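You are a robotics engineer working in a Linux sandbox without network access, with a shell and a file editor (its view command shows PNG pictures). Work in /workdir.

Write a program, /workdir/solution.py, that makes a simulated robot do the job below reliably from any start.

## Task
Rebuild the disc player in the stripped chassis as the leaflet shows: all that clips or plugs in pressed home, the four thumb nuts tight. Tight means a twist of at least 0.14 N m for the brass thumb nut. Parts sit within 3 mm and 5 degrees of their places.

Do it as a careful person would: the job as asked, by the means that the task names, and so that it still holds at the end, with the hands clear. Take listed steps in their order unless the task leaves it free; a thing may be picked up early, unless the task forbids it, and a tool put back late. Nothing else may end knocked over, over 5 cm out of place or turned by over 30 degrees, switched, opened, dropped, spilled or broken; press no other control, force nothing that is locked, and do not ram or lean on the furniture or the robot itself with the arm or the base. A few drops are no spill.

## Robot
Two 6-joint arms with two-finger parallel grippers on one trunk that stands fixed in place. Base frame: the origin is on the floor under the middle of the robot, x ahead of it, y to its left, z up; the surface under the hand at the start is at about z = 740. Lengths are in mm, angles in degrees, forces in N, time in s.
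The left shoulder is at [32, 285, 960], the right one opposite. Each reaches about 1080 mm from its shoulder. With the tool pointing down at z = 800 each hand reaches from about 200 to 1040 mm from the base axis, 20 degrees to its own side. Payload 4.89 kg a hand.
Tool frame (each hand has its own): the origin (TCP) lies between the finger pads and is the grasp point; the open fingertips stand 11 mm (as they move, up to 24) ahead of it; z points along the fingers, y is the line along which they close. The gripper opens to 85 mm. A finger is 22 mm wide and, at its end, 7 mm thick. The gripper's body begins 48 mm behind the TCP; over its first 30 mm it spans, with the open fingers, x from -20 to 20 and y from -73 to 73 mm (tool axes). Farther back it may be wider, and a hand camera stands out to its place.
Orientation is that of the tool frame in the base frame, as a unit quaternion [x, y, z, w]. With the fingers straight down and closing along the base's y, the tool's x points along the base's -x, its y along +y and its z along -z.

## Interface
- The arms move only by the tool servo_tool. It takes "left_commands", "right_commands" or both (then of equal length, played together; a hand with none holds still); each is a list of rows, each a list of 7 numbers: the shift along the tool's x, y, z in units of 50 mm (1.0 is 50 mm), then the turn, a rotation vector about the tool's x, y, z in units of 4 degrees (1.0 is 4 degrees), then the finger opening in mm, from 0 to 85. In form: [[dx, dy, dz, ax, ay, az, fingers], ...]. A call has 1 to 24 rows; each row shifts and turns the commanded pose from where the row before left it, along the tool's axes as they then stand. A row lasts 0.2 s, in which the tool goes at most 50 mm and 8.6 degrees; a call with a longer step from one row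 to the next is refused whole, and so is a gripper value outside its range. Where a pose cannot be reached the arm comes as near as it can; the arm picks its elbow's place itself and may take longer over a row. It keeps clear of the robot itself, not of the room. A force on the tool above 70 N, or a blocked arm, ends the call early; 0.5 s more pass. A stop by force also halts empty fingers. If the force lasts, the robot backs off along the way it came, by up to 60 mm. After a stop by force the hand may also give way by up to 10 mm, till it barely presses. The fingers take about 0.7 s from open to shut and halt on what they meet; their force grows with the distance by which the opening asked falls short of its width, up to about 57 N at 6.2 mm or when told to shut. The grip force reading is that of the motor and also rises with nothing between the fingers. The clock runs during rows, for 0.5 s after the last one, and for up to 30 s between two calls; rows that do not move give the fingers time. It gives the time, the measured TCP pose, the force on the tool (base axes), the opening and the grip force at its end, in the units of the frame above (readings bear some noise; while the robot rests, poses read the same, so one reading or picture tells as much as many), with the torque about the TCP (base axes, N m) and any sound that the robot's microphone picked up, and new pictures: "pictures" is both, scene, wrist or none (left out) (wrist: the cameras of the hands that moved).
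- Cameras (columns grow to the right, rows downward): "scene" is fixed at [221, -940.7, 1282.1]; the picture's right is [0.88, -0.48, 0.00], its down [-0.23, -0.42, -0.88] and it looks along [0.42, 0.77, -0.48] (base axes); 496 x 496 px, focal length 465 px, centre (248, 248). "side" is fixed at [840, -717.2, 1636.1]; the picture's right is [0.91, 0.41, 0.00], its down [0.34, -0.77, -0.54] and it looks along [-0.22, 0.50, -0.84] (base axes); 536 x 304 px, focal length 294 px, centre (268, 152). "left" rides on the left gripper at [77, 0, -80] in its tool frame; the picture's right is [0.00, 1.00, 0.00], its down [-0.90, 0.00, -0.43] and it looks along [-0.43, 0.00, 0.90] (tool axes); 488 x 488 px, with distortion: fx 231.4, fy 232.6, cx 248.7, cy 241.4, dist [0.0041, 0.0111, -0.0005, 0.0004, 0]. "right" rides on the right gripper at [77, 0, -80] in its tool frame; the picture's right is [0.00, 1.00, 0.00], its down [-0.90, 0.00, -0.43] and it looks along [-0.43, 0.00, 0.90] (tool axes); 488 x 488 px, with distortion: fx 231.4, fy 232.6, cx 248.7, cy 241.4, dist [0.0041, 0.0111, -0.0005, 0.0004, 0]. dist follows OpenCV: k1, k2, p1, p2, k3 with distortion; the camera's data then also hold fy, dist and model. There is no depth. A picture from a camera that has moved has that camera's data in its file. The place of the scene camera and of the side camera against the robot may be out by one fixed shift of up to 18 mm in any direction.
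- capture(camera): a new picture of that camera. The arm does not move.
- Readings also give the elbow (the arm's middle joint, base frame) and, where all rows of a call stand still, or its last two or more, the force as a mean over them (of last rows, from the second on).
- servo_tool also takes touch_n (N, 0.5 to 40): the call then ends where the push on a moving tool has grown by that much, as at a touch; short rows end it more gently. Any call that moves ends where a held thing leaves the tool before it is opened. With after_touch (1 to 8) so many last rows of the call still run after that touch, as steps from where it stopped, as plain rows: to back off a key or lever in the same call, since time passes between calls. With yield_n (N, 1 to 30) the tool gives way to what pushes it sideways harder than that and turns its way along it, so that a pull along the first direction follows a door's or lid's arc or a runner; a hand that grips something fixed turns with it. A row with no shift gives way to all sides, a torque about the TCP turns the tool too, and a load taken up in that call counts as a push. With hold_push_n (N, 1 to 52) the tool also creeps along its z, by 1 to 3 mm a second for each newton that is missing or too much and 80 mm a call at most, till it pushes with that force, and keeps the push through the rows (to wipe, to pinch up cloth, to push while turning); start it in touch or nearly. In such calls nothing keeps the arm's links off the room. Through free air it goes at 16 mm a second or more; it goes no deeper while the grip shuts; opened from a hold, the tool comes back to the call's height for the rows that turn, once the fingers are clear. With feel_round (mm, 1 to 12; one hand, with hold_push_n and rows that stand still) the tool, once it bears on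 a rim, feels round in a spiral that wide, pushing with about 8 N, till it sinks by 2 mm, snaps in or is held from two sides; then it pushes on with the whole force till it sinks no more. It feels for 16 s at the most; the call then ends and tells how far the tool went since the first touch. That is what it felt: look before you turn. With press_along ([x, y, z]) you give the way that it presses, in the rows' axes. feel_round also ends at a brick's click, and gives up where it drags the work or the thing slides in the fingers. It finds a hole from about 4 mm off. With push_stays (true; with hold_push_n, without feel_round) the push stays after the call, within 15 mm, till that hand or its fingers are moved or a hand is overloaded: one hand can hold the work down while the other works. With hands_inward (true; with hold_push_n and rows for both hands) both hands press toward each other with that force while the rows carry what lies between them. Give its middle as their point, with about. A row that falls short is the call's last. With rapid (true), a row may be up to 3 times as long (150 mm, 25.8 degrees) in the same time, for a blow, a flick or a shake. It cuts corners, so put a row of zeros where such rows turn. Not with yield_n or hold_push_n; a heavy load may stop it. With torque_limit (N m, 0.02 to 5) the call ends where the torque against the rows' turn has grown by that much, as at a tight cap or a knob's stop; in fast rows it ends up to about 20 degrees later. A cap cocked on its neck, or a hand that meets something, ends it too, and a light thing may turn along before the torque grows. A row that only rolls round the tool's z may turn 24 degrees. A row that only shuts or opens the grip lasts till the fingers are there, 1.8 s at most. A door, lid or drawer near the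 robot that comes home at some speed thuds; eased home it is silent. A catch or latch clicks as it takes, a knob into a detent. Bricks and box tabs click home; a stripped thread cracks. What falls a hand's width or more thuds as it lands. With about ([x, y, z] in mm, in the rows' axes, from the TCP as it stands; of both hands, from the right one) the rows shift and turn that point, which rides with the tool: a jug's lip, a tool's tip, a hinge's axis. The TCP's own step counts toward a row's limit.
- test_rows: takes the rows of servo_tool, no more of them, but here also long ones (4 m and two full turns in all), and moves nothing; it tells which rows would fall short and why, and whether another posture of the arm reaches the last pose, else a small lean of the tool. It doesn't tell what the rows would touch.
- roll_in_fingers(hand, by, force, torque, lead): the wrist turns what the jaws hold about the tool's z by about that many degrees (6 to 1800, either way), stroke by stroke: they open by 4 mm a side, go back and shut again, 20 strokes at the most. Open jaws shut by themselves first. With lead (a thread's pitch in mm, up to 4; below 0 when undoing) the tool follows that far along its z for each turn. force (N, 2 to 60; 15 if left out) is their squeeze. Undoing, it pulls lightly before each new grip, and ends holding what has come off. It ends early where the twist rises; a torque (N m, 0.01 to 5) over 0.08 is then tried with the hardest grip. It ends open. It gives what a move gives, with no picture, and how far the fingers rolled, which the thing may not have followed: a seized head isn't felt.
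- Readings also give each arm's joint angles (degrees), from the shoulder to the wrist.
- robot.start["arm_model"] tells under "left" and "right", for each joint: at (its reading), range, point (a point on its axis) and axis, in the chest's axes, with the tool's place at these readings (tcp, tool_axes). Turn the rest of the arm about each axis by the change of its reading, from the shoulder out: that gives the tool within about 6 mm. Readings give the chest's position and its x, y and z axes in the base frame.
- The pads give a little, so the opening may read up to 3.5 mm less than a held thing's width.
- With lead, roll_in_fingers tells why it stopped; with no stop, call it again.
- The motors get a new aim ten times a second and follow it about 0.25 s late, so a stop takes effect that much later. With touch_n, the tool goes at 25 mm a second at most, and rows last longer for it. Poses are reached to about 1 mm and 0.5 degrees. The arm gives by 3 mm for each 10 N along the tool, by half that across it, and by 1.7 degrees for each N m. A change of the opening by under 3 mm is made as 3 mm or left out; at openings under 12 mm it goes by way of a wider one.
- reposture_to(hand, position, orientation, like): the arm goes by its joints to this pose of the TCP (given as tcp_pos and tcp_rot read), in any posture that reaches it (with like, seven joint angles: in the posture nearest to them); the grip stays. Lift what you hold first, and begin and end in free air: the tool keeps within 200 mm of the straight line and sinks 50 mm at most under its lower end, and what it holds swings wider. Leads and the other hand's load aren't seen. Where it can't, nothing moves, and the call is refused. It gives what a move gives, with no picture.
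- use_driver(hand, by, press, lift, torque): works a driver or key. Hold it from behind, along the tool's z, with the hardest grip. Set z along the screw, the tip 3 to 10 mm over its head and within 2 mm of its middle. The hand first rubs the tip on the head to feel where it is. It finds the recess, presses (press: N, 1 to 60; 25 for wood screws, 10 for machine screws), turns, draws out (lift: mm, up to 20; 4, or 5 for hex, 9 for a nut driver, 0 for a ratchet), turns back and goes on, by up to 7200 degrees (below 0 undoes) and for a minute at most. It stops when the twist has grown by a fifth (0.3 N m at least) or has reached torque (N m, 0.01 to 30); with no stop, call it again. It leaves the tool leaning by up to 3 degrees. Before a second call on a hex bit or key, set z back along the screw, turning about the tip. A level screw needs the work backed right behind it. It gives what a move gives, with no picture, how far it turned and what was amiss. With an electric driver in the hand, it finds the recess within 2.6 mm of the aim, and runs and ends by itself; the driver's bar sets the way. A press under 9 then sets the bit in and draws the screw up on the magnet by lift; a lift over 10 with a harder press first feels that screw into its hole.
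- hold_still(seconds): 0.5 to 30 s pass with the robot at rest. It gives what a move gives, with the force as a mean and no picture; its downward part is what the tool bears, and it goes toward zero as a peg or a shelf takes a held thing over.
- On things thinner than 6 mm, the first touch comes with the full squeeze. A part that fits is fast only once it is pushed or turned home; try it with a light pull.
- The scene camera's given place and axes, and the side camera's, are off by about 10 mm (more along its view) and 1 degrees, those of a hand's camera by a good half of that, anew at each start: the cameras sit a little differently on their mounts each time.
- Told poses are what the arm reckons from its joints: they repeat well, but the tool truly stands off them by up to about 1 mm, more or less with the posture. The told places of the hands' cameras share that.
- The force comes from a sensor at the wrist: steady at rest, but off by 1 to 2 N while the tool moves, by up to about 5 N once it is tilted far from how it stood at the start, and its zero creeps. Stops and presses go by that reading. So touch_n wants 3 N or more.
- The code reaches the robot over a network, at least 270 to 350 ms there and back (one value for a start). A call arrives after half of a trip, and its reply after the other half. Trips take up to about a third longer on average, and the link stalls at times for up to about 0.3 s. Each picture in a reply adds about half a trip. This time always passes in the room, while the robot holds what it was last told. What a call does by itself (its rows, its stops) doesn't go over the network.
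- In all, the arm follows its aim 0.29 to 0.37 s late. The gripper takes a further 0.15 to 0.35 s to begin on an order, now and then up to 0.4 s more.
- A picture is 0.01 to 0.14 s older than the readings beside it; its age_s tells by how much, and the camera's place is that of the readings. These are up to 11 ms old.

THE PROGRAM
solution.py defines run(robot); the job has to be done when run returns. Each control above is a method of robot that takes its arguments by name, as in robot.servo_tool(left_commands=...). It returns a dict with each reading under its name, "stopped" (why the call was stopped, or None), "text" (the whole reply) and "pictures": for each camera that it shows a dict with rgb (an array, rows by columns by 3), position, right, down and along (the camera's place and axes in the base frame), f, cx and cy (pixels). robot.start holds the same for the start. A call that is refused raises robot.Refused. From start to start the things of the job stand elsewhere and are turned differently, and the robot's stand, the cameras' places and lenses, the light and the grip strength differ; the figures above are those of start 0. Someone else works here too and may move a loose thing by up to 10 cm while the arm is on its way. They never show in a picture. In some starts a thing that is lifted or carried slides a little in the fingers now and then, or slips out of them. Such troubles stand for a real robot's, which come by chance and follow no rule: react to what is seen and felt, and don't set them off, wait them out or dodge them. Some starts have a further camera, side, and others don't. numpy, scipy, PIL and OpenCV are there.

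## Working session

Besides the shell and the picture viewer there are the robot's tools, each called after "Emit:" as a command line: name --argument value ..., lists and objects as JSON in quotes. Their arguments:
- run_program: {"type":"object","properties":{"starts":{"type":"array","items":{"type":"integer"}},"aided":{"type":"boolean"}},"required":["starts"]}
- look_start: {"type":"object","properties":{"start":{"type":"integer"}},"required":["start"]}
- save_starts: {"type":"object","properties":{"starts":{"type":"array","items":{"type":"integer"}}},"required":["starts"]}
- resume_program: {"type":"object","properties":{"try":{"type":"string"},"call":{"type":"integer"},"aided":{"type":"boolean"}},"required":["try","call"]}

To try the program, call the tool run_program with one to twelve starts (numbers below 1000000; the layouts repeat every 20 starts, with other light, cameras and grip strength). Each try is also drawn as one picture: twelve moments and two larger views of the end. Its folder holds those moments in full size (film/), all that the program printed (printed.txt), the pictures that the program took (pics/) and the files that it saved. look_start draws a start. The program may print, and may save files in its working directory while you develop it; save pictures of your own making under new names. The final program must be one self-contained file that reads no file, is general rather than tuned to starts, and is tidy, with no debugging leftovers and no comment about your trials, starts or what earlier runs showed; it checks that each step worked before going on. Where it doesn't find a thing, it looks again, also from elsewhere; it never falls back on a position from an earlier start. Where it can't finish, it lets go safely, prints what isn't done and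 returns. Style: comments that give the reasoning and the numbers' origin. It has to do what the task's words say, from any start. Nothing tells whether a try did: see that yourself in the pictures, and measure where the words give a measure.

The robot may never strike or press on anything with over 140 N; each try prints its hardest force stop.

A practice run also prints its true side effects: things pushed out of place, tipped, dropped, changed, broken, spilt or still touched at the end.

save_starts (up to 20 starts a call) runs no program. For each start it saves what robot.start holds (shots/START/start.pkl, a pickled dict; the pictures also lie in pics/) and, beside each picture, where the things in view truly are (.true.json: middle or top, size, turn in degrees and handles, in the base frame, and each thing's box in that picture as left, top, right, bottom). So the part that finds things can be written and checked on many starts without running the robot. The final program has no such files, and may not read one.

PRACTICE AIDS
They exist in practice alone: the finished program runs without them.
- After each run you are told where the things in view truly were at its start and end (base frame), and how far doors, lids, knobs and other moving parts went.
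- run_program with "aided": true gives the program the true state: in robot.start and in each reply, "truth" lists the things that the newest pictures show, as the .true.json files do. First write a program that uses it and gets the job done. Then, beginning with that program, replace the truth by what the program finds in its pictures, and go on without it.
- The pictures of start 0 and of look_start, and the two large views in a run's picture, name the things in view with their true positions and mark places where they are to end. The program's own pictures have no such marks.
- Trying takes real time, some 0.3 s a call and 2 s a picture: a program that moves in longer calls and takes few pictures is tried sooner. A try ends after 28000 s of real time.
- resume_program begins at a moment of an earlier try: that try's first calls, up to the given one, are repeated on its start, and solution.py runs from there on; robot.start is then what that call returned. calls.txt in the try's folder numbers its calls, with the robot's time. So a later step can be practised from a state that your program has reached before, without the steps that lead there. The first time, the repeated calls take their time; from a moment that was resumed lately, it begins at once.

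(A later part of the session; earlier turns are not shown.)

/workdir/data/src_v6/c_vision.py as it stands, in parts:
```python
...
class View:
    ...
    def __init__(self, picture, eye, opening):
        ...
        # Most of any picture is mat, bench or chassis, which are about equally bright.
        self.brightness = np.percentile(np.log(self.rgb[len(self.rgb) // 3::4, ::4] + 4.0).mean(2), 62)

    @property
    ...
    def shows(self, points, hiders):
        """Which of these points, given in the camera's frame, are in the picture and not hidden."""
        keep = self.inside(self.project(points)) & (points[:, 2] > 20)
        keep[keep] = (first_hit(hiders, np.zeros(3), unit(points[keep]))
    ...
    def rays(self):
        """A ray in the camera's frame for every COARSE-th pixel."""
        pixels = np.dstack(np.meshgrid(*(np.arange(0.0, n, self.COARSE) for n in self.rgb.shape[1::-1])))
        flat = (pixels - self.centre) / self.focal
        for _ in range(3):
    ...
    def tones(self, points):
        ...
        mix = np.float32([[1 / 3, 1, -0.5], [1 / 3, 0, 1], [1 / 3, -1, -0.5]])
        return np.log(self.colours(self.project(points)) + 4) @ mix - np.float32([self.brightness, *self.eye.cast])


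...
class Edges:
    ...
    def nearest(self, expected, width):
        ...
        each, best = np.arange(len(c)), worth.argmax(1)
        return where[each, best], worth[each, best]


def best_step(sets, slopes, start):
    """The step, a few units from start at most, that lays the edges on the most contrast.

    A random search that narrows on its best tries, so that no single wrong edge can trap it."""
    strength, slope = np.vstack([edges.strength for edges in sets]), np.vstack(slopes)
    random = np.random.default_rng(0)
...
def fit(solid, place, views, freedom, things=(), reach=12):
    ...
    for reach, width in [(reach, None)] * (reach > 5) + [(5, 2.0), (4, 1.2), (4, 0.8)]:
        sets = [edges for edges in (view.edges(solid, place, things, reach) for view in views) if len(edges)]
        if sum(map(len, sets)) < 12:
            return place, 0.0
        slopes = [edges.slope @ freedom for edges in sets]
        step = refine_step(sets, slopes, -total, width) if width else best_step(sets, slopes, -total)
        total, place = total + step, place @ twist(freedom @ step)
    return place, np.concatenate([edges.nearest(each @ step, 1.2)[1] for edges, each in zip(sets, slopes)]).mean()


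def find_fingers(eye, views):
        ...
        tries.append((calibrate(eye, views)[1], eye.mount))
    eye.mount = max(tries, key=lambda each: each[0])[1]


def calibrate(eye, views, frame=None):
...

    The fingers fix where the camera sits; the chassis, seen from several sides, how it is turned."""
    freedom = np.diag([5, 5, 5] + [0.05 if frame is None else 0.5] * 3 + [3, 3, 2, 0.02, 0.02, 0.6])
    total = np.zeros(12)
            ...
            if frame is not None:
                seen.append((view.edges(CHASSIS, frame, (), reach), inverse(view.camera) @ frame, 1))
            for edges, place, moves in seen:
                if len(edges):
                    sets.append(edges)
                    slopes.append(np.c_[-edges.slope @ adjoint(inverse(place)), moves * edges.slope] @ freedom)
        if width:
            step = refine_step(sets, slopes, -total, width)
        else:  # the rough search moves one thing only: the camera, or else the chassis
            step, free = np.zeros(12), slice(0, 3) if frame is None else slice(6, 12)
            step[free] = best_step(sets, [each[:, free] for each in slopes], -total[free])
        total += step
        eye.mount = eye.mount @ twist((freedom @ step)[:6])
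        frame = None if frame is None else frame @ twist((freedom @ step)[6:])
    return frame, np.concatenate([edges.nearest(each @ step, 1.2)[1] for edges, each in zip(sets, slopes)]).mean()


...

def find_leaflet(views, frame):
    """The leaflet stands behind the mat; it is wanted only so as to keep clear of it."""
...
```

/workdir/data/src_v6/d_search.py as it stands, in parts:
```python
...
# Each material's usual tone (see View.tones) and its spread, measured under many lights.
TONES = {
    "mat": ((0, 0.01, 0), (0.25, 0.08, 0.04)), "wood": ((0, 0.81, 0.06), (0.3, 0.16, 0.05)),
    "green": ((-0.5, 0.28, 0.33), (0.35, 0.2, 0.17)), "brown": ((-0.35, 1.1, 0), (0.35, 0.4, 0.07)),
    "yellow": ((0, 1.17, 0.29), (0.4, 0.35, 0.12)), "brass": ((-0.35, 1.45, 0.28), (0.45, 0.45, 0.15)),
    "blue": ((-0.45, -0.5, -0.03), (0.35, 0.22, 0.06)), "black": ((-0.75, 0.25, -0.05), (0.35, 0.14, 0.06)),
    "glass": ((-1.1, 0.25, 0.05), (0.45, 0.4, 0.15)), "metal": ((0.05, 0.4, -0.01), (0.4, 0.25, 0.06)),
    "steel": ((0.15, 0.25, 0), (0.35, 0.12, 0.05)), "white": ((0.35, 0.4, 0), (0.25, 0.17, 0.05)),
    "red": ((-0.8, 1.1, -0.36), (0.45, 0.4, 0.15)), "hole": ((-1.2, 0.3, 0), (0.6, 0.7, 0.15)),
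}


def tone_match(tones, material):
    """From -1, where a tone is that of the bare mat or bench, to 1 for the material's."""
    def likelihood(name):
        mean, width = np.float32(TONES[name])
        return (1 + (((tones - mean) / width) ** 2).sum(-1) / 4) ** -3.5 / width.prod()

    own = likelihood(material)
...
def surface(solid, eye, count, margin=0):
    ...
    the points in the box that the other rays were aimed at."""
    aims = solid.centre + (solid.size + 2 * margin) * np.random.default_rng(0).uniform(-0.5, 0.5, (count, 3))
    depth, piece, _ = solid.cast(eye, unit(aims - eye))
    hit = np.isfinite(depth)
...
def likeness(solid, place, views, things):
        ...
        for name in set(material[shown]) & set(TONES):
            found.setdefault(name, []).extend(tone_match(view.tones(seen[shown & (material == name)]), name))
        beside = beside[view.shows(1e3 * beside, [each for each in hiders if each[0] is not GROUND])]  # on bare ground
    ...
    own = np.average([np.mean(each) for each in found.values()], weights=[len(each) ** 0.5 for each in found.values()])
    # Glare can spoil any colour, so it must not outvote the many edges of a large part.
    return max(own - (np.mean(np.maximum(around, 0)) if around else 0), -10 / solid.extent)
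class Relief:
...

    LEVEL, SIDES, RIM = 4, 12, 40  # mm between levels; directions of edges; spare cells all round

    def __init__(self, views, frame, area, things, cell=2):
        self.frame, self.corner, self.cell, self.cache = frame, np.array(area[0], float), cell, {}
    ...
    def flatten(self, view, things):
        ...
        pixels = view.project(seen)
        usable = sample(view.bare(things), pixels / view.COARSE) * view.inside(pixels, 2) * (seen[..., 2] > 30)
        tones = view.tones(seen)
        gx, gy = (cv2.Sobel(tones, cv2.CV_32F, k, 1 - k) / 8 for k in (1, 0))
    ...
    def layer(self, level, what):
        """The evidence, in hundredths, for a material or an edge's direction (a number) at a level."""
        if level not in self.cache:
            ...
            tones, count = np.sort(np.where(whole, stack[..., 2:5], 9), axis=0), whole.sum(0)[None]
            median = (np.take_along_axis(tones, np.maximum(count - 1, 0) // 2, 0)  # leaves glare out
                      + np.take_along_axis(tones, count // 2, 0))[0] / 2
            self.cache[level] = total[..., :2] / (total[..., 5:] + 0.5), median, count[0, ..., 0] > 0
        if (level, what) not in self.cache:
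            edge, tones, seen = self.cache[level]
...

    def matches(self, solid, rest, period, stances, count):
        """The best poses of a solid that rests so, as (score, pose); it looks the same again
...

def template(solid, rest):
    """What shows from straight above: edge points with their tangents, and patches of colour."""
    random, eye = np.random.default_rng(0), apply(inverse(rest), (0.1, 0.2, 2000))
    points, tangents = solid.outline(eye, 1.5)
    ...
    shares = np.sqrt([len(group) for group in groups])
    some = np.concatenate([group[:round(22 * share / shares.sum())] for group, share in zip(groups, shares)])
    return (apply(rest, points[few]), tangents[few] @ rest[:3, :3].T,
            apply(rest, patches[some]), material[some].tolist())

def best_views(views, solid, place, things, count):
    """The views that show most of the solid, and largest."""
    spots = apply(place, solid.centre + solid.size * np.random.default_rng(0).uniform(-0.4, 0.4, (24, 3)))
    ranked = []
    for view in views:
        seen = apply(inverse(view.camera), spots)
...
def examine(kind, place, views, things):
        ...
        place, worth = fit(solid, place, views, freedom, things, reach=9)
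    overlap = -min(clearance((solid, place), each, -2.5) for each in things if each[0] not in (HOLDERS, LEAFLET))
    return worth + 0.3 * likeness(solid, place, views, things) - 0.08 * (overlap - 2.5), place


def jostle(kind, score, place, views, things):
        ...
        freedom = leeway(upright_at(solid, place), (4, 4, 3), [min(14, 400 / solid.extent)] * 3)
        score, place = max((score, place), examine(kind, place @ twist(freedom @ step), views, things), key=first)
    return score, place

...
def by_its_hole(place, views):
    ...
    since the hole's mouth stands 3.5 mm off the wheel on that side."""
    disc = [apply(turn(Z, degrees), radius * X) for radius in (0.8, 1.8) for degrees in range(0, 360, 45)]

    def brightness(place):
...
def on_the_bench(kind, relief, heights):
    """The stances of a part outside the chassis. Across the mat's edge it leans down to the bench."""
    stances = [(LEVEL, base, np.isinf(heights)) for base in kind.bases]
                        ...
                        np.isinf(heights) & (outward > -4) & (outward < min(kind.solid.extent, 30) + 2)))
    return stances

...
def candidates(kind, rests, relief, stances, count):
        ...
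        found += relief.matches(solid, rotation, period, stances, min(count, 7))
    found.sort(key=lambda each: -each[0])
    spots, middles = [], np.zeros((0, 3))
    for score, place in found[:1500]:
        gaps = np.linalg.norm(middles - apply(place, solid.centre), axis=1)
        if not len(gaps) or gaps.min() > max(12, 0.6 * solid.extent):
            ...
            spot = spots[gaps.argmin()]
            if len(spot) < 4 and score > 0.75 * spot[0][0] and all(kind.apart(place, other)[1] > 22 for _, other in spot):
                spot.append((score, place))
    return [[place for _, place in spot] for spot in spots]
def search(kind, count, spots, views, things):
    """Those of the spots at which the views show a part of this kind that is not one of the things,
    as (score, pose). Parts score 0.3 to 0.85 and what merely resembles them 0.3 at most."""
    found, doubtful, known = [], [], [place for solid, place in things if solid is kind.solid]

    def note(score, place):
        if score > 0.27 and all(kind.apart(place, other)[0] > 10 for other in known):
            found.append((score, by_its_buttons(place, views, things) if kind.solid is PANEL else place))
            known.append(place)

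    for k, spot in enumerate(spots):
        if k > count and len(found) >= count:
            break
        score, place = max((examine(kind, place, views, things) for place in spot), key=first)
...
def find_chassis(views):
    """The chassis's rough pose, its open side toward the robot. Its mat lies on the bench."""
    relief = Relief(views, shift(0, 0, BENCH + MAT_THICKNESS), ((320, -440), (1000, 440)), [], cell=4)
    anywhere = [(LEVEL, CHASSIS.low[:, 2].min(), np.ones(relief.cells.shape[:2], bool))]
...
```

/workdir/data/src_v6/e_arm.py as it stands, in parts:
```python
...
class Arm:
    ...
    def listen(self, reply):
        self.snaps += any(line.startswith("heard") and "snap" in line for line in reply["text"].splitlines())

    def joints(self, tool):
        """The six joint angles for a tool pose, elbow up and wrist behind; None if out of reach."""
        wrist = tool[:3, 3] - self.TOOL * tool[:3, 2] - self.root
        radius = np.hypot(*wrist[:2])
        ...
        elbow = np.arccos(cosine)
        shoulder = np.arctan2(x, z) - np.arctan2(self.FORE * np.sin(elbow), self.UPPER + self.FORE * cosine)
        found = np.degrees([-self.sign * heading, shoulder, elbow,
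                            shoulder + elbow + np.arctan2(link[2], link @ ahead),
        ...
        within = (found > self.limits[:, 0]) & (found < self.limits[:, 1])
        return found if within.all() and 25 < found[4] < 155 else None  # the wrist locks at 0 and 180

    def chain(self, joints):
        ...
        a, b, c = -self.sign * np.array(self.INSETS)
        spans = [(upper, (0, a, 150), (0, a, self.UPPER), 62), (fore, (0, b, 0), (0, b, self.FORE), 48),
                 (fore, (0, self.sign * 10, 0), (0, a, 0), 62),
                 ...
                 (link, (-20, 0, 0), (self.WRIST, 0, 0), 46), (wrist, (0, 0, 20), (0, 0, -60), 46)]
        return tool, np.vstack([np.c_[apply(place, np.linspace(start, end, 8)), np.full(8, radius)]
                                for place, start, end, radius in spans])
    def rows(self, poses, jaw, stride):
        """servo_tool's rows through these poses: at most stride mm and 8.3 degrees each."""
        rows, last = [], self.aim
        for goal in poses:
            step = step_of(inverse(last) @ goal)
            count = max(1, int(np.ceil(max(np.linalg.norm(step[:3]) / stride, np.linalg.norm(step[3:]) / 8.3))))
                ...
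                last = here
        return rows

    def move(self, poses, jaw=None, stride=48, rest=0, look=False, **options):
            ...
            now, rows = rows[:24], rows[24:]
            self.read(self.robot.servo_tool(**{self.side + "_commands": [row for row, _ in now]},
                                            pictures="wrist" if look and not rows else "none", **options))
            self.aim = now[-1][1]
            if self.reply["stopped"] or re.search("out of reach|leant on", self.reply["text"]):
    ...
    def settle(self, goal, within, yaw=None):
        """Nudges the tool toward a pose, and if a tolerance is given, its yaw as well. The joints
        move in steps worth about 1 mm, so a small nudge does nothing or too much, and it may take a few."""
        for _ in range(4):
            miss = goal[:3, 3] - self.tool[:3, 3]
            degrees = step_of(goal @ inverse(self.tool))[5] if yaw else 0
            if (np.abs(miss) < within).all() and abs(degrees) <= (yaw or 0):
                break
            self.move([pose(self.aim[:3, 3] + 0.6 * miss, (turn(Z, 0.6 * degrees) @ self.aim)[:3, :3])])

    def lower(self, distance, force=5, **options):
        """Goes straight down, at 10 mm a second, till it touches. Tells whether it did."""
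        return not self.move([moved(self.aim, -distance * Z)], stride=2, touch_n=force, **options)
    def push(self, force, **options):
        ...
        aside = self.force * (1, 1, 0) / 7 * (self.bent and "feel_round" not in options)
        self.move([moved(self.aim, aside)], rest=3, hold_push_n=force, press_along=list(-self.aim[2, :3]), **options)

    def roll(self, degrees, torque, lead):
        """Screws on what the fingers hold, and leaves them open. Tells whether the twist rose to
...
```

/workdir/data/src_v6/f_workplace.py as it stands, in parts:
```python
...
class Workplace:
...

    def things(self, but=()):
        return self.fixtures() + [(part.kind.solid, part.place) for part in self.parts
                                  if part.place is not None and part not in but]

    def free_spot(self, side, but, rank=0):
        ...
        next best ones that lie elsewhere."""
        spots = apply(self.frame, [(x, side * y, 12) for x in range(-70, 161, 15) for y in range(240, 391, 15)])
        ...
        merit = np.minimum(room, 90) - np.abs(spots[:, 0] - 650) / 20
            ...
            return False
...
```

```bash
cd /workdir && cat > /tmp/t2.py <<'E'
exec(open('/workdir/dev/sub.py').read())
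sub('c','''        self.brightness = np.percentile(np.log(self.rgb[len(self.rgb) // 3::4, ::4] + 4.0).mean(2), 62)
''','''        below_fingers = self.rgb[len(self.rgb) // 3::4, ::4]
        self.brightness = np.percentile(np.log(below_fingers + 4.0).mean(2), 62)
''')
sub('c','''        """Which of these points, given in the camera's frame, are in the picture and not hidden."""
''','''        """Which of these points in the camera's frame are in the picture and not hidden."""
''')
sub('c','''        pixels = np.dstack(np.meshgrid(*(np.arange(0.0, n, self.COARSE) for n in self.rgb.shape[1::-1])))
''','''        rows, columns = (np.arange(0.0, count, self.COARSE) for count in self.rgb.shape[:2])
        pixels = np.dstack(np.meshgrid(columns, rows))
''')
sub('c','''        return np.log(self.colours(self.project(points)) + 4) @ mix - np.float32([self.brightness, *self.eye.cast])
''','''        mat = np.float32([self.brightness, *self.eye.cast])
        return np.log(self.colours(self.project(points)) + 4) @ mix - mat
''')
sub('c','''        return where[each, best], worth[each, best]
''','''        return where[each, best], worth[each, best]


def worth_of(sets, slopes, step):
    """From 0 to 1: how much contrast lies within about a pixel of the edges after this step."""
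    weights = [edges.nearest(slope @ step, 1.2)[1] for edges, slope in zip(sets, slopes)]
    return np.concatenate(weights).mean()
''')
sub('c','''        sets = [edges for edges in (view.edges(solid, place, things, reach) for view in views) if len(edges)]
''','''        sets = list(filter(len, (view.edges(solid, place, things, reach) for view in views)))
''')
sub('c','''        step = refine_step(sets, slopes, -total, width) if width else best_step(sets, slopes, -total)
        total, place = total + step, place @ twist(freedom @ step)
    return place, np.concatenate([edges.nearest(each @ step, 1.2)[1] for edges, each in zip(sets, slopes)]).mean()
''','''        if width:
            step = refine_step(sets, slopes, -total, width)
        else:
            step = best_step(sets, slopes, -total)
        total, place = total + step, place @ twist(freedom @ step)
    return place, worth_of(sets, slopes, step)
''')
sub('c','''    eye.mount = max(tries, key=lambda each: each[0])[1]
''','''    _, eye.mount = max(tries, key=first)
''')
sub('c','''    The fingers fix where the camera sits; the chassis, seen from several sides, how it is turned."""
''','''    The fingers fix where the camera sits, and the chassis from several sides how it is turned."""
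''')
sub('c','''                seen.append((view.edges(CHASSIS, frame, (), reach), inverse(view.camera) @ frame, 1))
            for edges, place, moves in seen:
                if len(edges):
                    sets.append(edges)
                    slopes.append(np.c_[-edges.slope @ adjoint(inverse(place)), moves * edges.slope] @ freedom)
''','''                place = inverse(view.camera) @ frame
                seen.append((view.edges(CHASSIS, frame, (), reach), place, 1))
            for edges, place, moves in seen:
                if len(edges):
                    by_camera = -edges.slope @ adjoint(inverse(place))
                    sets.append(edges)
                    slopes.append(np.c_[by_camera, moves * edges.slope] @ freedom)
''')
sub('c','''    return frame, np.concatenate([edges.nearest(each @ step, 1.2)[1] for edges, each in zip(sets, slopes)]).mean()
''','''    return frame, worth_of(sets, slopes, step)
''')
between('c','''def find_leaflet''',None,'''def fit_chassis(place, views, reaches, parts=()):
    """Fits the chassis, which may have slid or turned on the mat, with these parts in it, given
    as (solid, pose in the chassis)."""
    for reach in reaches:
        place, worth = fit(CHASSIS, place, views, leeway(LEVEL, (4, 4, 0.3), (0.01, 0.01, 1)),
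                           [(solid, place @ each) for solid, each in parts], reach)
    return place, worth


def find_leaflet(views, frame):
    """The leaflet stands behind the mat; it is wanted only so as to keep clear of it."""
    tries, freedom = [], leeway(LEVEL, (5, 7, 2), (0.1, 1, 0.5))
    for x, y in itertools.product((215, 235), (0, -25, 25)):
        place = frame @ shift(x, y, -3) @ turn(Y, 30)
        for reach in (20, 8):
            place, worth = fit(SHEET, place, views, freedom, [(CHASSIS, frame)], reach)
        tries.append((place, worth))
        if worth > 0.5:
            break
    return max(tries, key=second)
''')
sub('g','worth, leaflet = find_leaflet','leaflet, worth = find_leaflet')

between('d','''TONES = {''','''

def tone_match''','''TONES = {
    "mat": ((0, 0.01, 0), (0.25, 0.08, 0.04)),
    "wood": ((0, 0.81, 0.06), (0.3, 0.16, 0.05)),
    "green": ((-0.5, 0.28, 0.33), (0.35, 0.2, 0.17)),
    "brown": ((-0.35, 1.1, 0), (0.35, 0.4, 0.07)),
    "yellow": ((0, 1.17, 0.29), (0.4, 0.35, 0.12)),
    "brass": ((-0.35, 1.45, 0.28), (0.45, 0.45, 0.15)),
    "blue": ((-0.45, -0.5, -0.03), (0.35, 0.22, 0.06)),
    "black": ((-0.75, 0.25, -0.05), (0.35, 0.14, 0.06)),
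    "glass": ((-1.1, 0.25, 0.05), (0.45, 0.4, 0.15)),
    "metal": ((0.05, 0.4, -0.01), (0.4, 0.25, 0.06)),
    "steel": ((0.15, 0.25, 0), (0.35, 0.12, 0.05)),
    "white": ((0.35, 0.4, 0), (0.25, 0.17, 0.05)),
    "red": ((-0.8, 1.1, -0.36), (0.45, 0.4, 0.15)),
    "hole": ((-1.2, 0.3, 0), (0.6, 0.7, 0.15)),
}
''')
sub('d','''    aims = solid.centre + (solid.size + 2 * margin) * np.random.default_rng(0).uniform(-0.5, 0.5, (count, 3))
''','''    shares = np.random.default_rng(0).uniform(-0.5, 0.5, (count, 3))
    aims = solid.centre + (solid.size + 2 * margin) * shares
''')
between('d','''            found.setdefault(name, [])''','''    # Glare can''','''            tones = view.tones(seen[shown & (material == name)])
            found.setdefault(name, []).extend(tone_match(tones, name))
        # Only bare ground counts as what is round it, so these rays are followed to their end.
        standing = [each for each in hiders if each[0] is not GROUND]
        beside = beside[view.shows(1e3 * beside, standing)]
        if len(beside) and found:
            commonest = max(found, key=lambda name: len(found[name]))
            around.extend(tone_match(view.tones(beside), commonest))
    if not found:
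        return 0.0
    own = np.average([np.mean(each) for each in found.values()],
                     weights=[len(each) ** 0.5 for each in found.values()])
''')
sub('d','''        usable = sample(view.bare(things), pixels / view.COARSE) * view.inside(pixels, 2) * (seen[..., 2] > 30)
''','''        usable = (sample(view.bare(things), pixels / view.COARSE)
                  * view.inside(pixels, 2) * (seen[..., 2] > 30))
''')
between('d','''        """The evidence, in hundredths''','''            median = ''','''        """The evidence at a level, in hundredths, for a material or an edge's direction."""
        if level not in self.cache:
            stack = []
            for layers, eye in self.maps:
                # A higher plane's picture is the mat's, shrunk toward the point under the camera.
                scale = eye[2] / max(eye[2] - level * self.LEVEL, 1)
                foot = (eye[:2] - self.corner) / self.cell
                stack.append(cv2.warpAffine(
                    layers, np.c_[scale * np.eye(2), foot * (1 - scale)], self.size,
                    flags=cv2.INTER_LINEAR | cv2.WARP_INVERSE_MAP))
            stack = np.array(stack)
            total, whole = stack.sum(0), stack[..., 5:] > 0.99
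            tones, count = np.sort(np.where(whole, stack[..., 2:5], 9), axis=0), whole.sum(0)[None]
''')
sub('d','''            self.cache[level] = total[..., :2] / (total[..., 5:] + 0.5), median, count[0, ..., 0] > 0
''','''            edge = total[..., :2] / (total[..., 5:] + 0.5)
            self.cache[level] = edge, median, count[0, ..., 0] > 0
''')
between('d','''    def matches(self''','''

def template''','''    def tally(self, mask, cells, wanted):
        """For each cell of the mask, the sum of the wanted evidence at these offsets (column,
        row, level) from it."""
        score = np.where(mask, 0, self.BARRED).astype(np.int16)
        (width, height), (rows, columns) = self.size, mask.shape
        for (i, j, level), what in zip(cells.astype(int).tolist(), wanted):
            if -columns < i < width and -rows < j < height:
                source = self.layer(level, what)[max(j, 0):j + rows, max(i, 0):i + columns]
                score[max(-j, 0):, max(-i, 0):][:source.shape[0], :source.shape[1]] += source
        return score

    def matches(self, solid, rest, period, stances, count):
        """The best poses of a solid that rests so, as (score, pose); it looks the same again
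        after turning by period degrees. Each stance is a lean, the height of the solid's lowest
        point, and a mask of the cells where it may lie like that."""
        rest, found = rest @ pose(-solid.centre), []
        points, tangents, patches, materials = template(solid, rest)
        spots, hull = np.vstack([points, patches]), apply(rest, solid.creases(3)[0])
        # From one yaw to the next, the farthest point moves by little more than a cell.
        arc = np.radians(period) * np.linalg.norm(spots[:, :2], axis=1).max()
        yaws = np.linspace(0, period, max(int(arc / self.cell / 1.3), 1), endpoint=False)
        for lean, base, mask in stances:
            left, top, columns, rows = cv2.boundingRect(mask.astype(np.uint8))
            for yaw in yaws if rows else ():
                turned = lean @ turn(Z, yaw)
                turned[2, 3] = base - (hull @ turned[2, :3]).min()
                cells = np.rint(apply(turned, spots) / (self.cell, self.cell, self.LEVEL))
                headings = np.arctan2(tangents @ turned[1, :3], tangents @ turned[0, :3])
                sides = np.rint(headings / np.pi * self.SIDES) % self.SIDES
                score = self.tally(mask[top:top + rows, left:left + columns],
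                                   cells + (left, top, 0), sides.tolist() + materials)
                for _ in range(count):
                    _, best, _, (i, j) = cv2.minMaxLoc(score)
                    place = self.frame @ shift(*self.cells[top + j, left + i], 0) @ turned @ rest
                    found.append((best / 100 / len(points), place))
                    cv2.circle(score, (i, j), int(12 / self.cell), self.BARRED, -1)
        return found
''')
sub('d','''    LEVEL, SIDES, RIM = 4, 12, 40  # mm between levels; directions of edges; spare cells all round
''','''    LEVEL, SIDES, RIM = 4, 12, 40  # mm between levels; directions of edges; spare cells all round
    BARRED = -15000  # less than a template's 122 points can make up
''')
sub('d','''    some = np.concatenate([group[:round(22 * share / shares.sum())] for group, share in zip(groups, shares)])
''','''    some = np.concatenate([group[:round(22 * share / shares.sum())]
                           for group, share in zip(groups, shares)])
''')
sub('d','''    spots = apply(place, solid.centre + solid.size * np.random.default_rng(0).uniform(-0.4, 0.4, (24, 3)))
    ranked = []
''','''    shares = np.random.default_rng(0).uniform(-0.4, 0.4, (24, 3))
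    spots, ranked = apply(place, solid.centre + solid.size * shares), []
''')
sub('d','''    overlap = -min(clearance((solid, place), each, -2.5) for each in things if each[0] not in (HOLDERS, LEAFLET))
''','''    overlap = -min(clearance((solid, place), each, -2.5)
                   for each in things if each[0] not in (HOLDERS, LEAFLET))
''')
sub('d','''        score, place = max((score, place), examine(kind, place @ twist(freedom @ step), views, things), key=first)
''','''        start = place @ twist(freedom @ step)
        score, place = max((score, place), examine(kind, start, views, things), key=first)
''')
sub('d','''    disc = [apply(turn(Z, degrees), radius * X) for radius in (0.8, 1.8) for degrees in range(0, 360, 45)]
''','''    disc = [radius * turn(Z, phase)[:3, 0] for radius in (0.8, 1.8) for phase in range(0, 360, 45)]
''')
between('d','''    """The stances of a part outside''','''    return stances''','''    """The stances of a part outside the chassis; across the mat's edge it leans to the bench."""
    bare = np.isinf(heights)
    stances = [(LEVEL, base, bare) for base in kind.bases]
    for (axis, end), degrees in itertools.product(np.ndindex(2, 2), kind.leans):
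        outward = (2 * end - 1) * (relief.cells[..., axis] - MAT[end, axis])
        astride = (outward > -4) & (outward < min(kind.solid.extent, 30) + 2)
        lean = turn(np.cross(Z, np.eye(3)[axis]), (2 * end - 1) * degrees)
        stances.append((lean, -MAT_THICKNESS, bare & astride))
''')
sub('d','''    found.sort(key=lambda each: -each[0])
    spots, middles = [], np.zeros((0, 3))
    for score, place in found[:1500]:
''','''    spots, middles = [], np.zeros((0, 3))
    for score, place in sorted(found, key=first, reverse=True)[:1500]:
''')
sub('d','''            if len(spot) < 4 and score > 0.75 * spot[0][0] and all(kind.apart(place, other)[1] > 22 for _, other in spot):
''','''            if (len(spot) < 4 and score > 0.75 * spot[0][0]
                    and all(kind.apart(place, other)[1] > 22 for _, other in spot)):
''')
sub('d','''    """Those of the spots at which the views show a part of this kind that is not one of the things,
    as (score, pose). Parts score 0.3 to 0.85 and what merely resembles them 0.3 at most."""
''','''    """Those of the spots at which the views show a part of this kind that is not among the things,
    as (score, pose). Parts score 0.3 to 0.85, and what merely resembles them 0.3 at most."""
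''')
sub('d','''            found.append((score, by_its_buttons(place, views, things) if kind.solid is PANEL else place))
            known.append(place)
''','''            known.append(place)
            if kind.solid is PANEL:
                place = by_its_buttons(place, views, things)
            found.append((score, place))
''')
between('d','''    relief = Relief(views, shift(0, 0, BENCH''',None,'''    within_reach = (320, -440), (1000, 440)
    relief = Relief(views, shift(0, 0, BENCH + MAT_THICKNESS), within_reach, [], cell=4)
    anywhere = [(LEVEL, CHASSIS.low[:, 2].min(), np.ones(relief.cells.shape[:2], bool))]
    _, place = max((relief.matches(CHASSIS, turn(Z, yaw), 0, anywhere, 1)[0]
                    for yaw in np.arange(-12, 13, 1.5)), key=first)
    return fit_chassis(place, views, (10, 6))
''')

sub('e','''        self.snaps += any(line.startswith("heard") and "snap" in line for line in reply["text"].splitlines())
''','''        self.snaps += bool(re.search("^heard.*snap", reply["text"], re.MULTILINE))
''')
sub('e','''        """The six joint angles for a tool pose, elbow up and wrist behind; None if out of reach."""
''','''        """The six joint angles for a tool pose, elbow up, wrist behind; None if out of reach."""
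''')
sub('e','''        shoulder = np.arctan2(x, z) - np.arctan2(self.FORE * np.sin(elbow), self.UPPER + self.FORE * cosine)
''','''        shoulder = (np.arctan2(x, z)
                    - np.arctan2(self.FORE * np.sin(elbow), self.UPPER + self.FORE * cosine))
''')
sub('e','''        return found if within.all() and 25 < found[4] < 155 else None  # the wrist locks at 0 and 180
''','''        supple = 25 < found[4] < 155  # the wrist locks at 0 and 180
        return found if within.all() and supple else None
''')
between('e','''        spans = [(upper''','''        return tool, np.vstack''','''        cap = (0, self.sign * 14, self.FORE)
        spans = [(upper, (0, a, 150), (0, a, self.UPPER), 62),
                 (fore, (0, b, 0), (0, b, self.FORE), 48),
                 (fore, (0, self.sign * 10, 0), (0, a, 0), 62),
                 (fore, cap - 70 * Z, cap, 50),
                 (fore, (0, 0, self.FORE), (0, c, self.FORE), 46),
                 (link, (-20, 0, 0), (self.WRIST, 0, 0), 46),
                 (wrist, (0, 0, 20), (0, 0, -60), 46)]
''')
between('e','''            step = step_of(inverse(last) @ goal)''','''        return rows''','''            start, step = last, step_of(inverse(last) @ goal)
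            count = max(1, int(np.ceil(np.divide(apart(last, goal), (stride, 8.3)).max())))
            for k in range(1, count + 1):
                here = start @ twist(step * k / count)
                rows.append(([*(step_of(inverse(last) @ here) / (50, 50, 50, 4, 4, 4)), jaw], here))
                last = here
''')
sub('e','''        """servo_tool's rows through these poses: at most stride mm and 8.3 degrees each."""
''','''        """servo_tool's rows through these poses, each with the pose that it ends at. A row goes
        stride mm at most, and turns just under the 8.6 degrees allowed."""
''')
sub('e','''            self.read(self.robot.servo_tool(**{self.side + "_commands": [row for row, _ in now]},
                                            pictures="wrist" if look and not rows else "none", **options))
''','''            commands = {self.side + "_commands": [row for row, _ in now]}
            pictures = "wrist" if look and not rows else "none"
            self.read(self.robot.servo_tool(**commands, pictures=pictures, **options))
''')
between('e','''        """Nudges the tool toward''','''    def lower''','''        """Nudges the tool toward a pose, and if a tolerance is given, its yaw as well. The joints
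        move in steps worth about 1 mm, so a nudge may do nothing or too much."""
        for _ in range(4):
            miss = goal[:3, 3] - self.tool[:3, 3]
            degrees = step_of(goal @ inverse(self.tool))[5] if yaw else 0
            if (np.abs(miss) < within).all() and abs(degrees) <= (yaw or 0):
                break
            turned = turn(Z, 0.6 * degrees) @ self.aim
            self.move([pose(self.aim[:3, 3] + 0.6 * miss, turned[:3, :3])])

''')
sub('e','''        self.move([moved(self.aim, aside)], rest=3, hold_push_n=force, press_along=list(-self.aim[2, :3]), **options)
''','''        self.move([moved(self.aim, aside)], rest=3, hold_push_n=force,
                  press_along=list(-self.aim[2, :3]), **options)
''')

sub('f','''        spots = apply(self.frame, [(x, side * y, 12) for x in range(-70, 161, 15) for y in range(240, 391, 15)])
        room = np.min([solid.distance(apply(inverse(place), spots)) for solid, place in self.things(but)[1:]], axis=0)
        merit = np.minimum(room, 90) - np.abs(spots[:, 0] - 650) / 20
''','''        grid = itertools.product(range(-70, 161, 15), range(240, 391, 15))
        spots = apply(self.frame, [(x, side * y, 12) for x, y in grid])
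        room = np.min([solid.distance(apply(inverse(place), spots))
                       for solid, place in self.things(but)[1:]], axis=0)
        # An open hand needs 90 mm, and the arms move most freely 650 mm ahead.
        merit = np.minimum(room, 90) - np.abs(spots[:, 0] - 650) / 20
''')
sub('f','''        balls = arm.chain(joints)[1]
        return not any((solid.distance(apply(inverse(place), balls[:, :3])) < balls[:, 3] + 8).any()
                       for solid, place in self.fixtures())
''','''        _, balls = arm.chain(joints)
        return all((solid.distance(apply(inverse(place), balls[:, :3])) >= balls[:, 3] + 8).all()
                   for solid, place in self.fixtures())
''')
sub('f','''    def things(self, but=()):
''','''    def things(self, but=()):
        """All that is known to be there, as (solid, pose); the ground comes first."""
''')
sub('f','''            halves = [a @ twist(step_of(inverse(a) @ b) * share) for a, b in ((start, up), (over, goal))
                      for share in (0.3, 0.6, 1.0) if apart(a, b)[0] > 1]
''','''            halves = [a @ twist(step_of(inverse(a) @ b) * share)
                      for a, b in ((start, up), (over, goal)) if apart(a, b)[0] > 1
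                      for share in (0.3, 0.6, 1.0)]
''')
E
python3 /tmp/t2.py; awk 'length>100{print FILENAME": "FNR": "$0}' src/[a-f]*
```

```text
src/c_vision.py: 143:         worth = peak * self.strength[:, 1:-1] / (1 + ((where - expected[:, None]) / width) ** 2) ** 2
src/d_search.py: 116:             median = (np.take_along_axis(tones, np.maximum(count - 1, 0) // 2, 0)  # leaves glare out
```

```bash
cd /workdir && cat dev/ck.py dev/slips.py; grep -n "look_round\|look_again\|left the tool\|CHECKPOINT" runs/038_start114/log.txt | head -20 | cut -c1-250; ls runs/038_start114/pics | sed -n 1,200p | tr '\n' ' ' | cut -c1-1800
```

```text
import sys;A=sys.argv[1:];sys.argv=sys.argv[:1]
exec(open('/workdir/dev/t_plan.py').read())
def job_ck(run,n):
    k=int(run.split('start')[1]);job=job_of(20+k%20);st=pickle.load(open(f'/workdir/runs/{run}/ck{n}.pkl','rb'));R=job.room
    R.frame,R.chassis,R.leaflet=st['frame'],st['chassis'],st['leaflet']
    for p,(a,b) in zip(R.parts,st['parts']): p.place,p.home=a,b
    for s,a in job.arms.items(): vars(a.eye).update(st['arms'][s]['eye']);a.root=st['arms'][s]['root'];a.aim=st['arms'][s]['aim']
    return job
import json
def run_views(job,run,calls,side=None):
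    out=[]
    for f in sorted(_g.glob(f'/workdir/runs/{run}/pics/*.png')):
        n,s=os.path.basename(f)[:-4].split('_')[:2]
        if int(n) in calls and s in('left','right') and side in(None,s):
            p=json.load(open(f[:-3]+'json'));p['rgb']=cv2.imread(f)[...,::-1].copy();v=View(p,job.arms[1 if s=='left' else -1].eye,85);v.n=int(n);out.append(v)
    return out
import glob,re,sys
for f in sorted(glob.glob(f'/workdir/runs/{sys.argv[1]}/log.txt')):
    L=open(f).read().split('\n')
    for i,l in enumerate(L):
        if 'left the tool' in l:
            p=next(x for x in L[i::-1] if x.startswith('PLAN'));n=next((x for x in L[i:] if 'seen True' in x),'')
            t0=next(x for x in L[i::-1] if "3r j0  @" in x).split()[1]
            print(f.split('/')[3][-8:].replace('start',''),re.sub(r'[\d.]+ (left|right) open \S+ grip','',p[5:].split(' from')[0]),'dt',int(l.split()[1][1:])-int(t0[1:]),'at',l.split('@ ')[1].split()[0],'->',n[13:].split(' truth')[0])
28:   look_again []
29:CHECKPOINT 30 step 0 decoder board real 253 cpu 42
57:CHECKPOINT 47 step 1 mains board real 310 cpu 44
71:  56 t185 l 21r j0  @ [12.0,138.5,113.9] F [1.1,-0.2,0.1] M [0.04,0.15,0.01] o 0.0 35.7 r21 the held thing left the tool; the commanded pose is now the measured one
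74:   look_round [False]
76:   look_round [False]
77:   look_round [False]
78:   look_round [False]
79:   look_round [False]
80:   look_round [False]
81:   look_again [('mains board', False)]
83:   look_round [False]
84:   look_round [False]
85:   look_round ['[24.9,137.1,43.1] z[0.0,-0.5,0.9]']
86:   look_again []
123:CHECKPOINT 169 step 2 switch real 633 cpu 107
174:CHECKPOINT 202 step 3 fuse real 694 cpu 109
213:CHECKPOINT 222 step 4 tuner real 740 cpu 111
266:CHECKPOINT 259 step 5 cooler real 828 cpu 112
292:CHECKPOINT 274 step 6 damper real 864 cpu 113
000_left.json 000_left.png 000_right.json 000_right.png 000_scene.json 000_scene.png 000_side.json 000_side.png 002_left.json 002_left.png 003_left.json 003_left.png 005_left.json 005_left.png 006_left.json 006_left.png 008_left.json 008_left.png 009_left.json 009_left.png 011_left.json 011_left.png 012_left.json 012_left.png 013_left.json 013_left.png 015_left.json 015_left.png 016_left.json 016_left.png 017_left.json 017_left.png 019_left.json 019_left.png 020_left.json 020_left.png 023_right.json 023_right.png 024_right.json 024_right.png 026_right.json 026_right.png 027_right.json 027_right.png 029_right.json 029_right.png 030_right.json 030_right.png 032_right.json 032_right.png 033_right.json 033_right.png 034_right.json 034_right.png 036_right.json 036_right.png 037_right.json 037_right.png 038_right.json 038_right.png 040_right.json 040_right.png 041_right.json 041_right.png 042_right.json 042_right.png 044_right.json 044_right.png 051_right.json 051_right.png 062_right.json 062_right.png 065_left.json 065_left.png 067_left.json 067_left.png 077_left.json 077_left.png 078_left.json 078_left.png 079_left.json 079_left.png 080_left.json 080_left.png 082_left.json 082_left.png 083_left.json 083_left.png 084_left.json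 084_left.png 086_left.json 086_left.png 087_left.json 087_left.png 088_left.json 088_left.png 089_left.json 089_left.png 091_left.json 091_left.png 092_left.json 092_left.png 095_right.json 095_right.png 096_right.json 096_right.png 097_right.json 097_right.png 098_right.json 098_right.png 100_right.json 100_right.png 101_right.json 101_right.png 102_right.json 102_right.png 103_right.json 103_right.png 104_right.json 104_right.png 107_left.json 107_left.png 108_left.json 108_left.png 109_left.json 109_left.png 111_left.json 111_left.png 114_right.json
```

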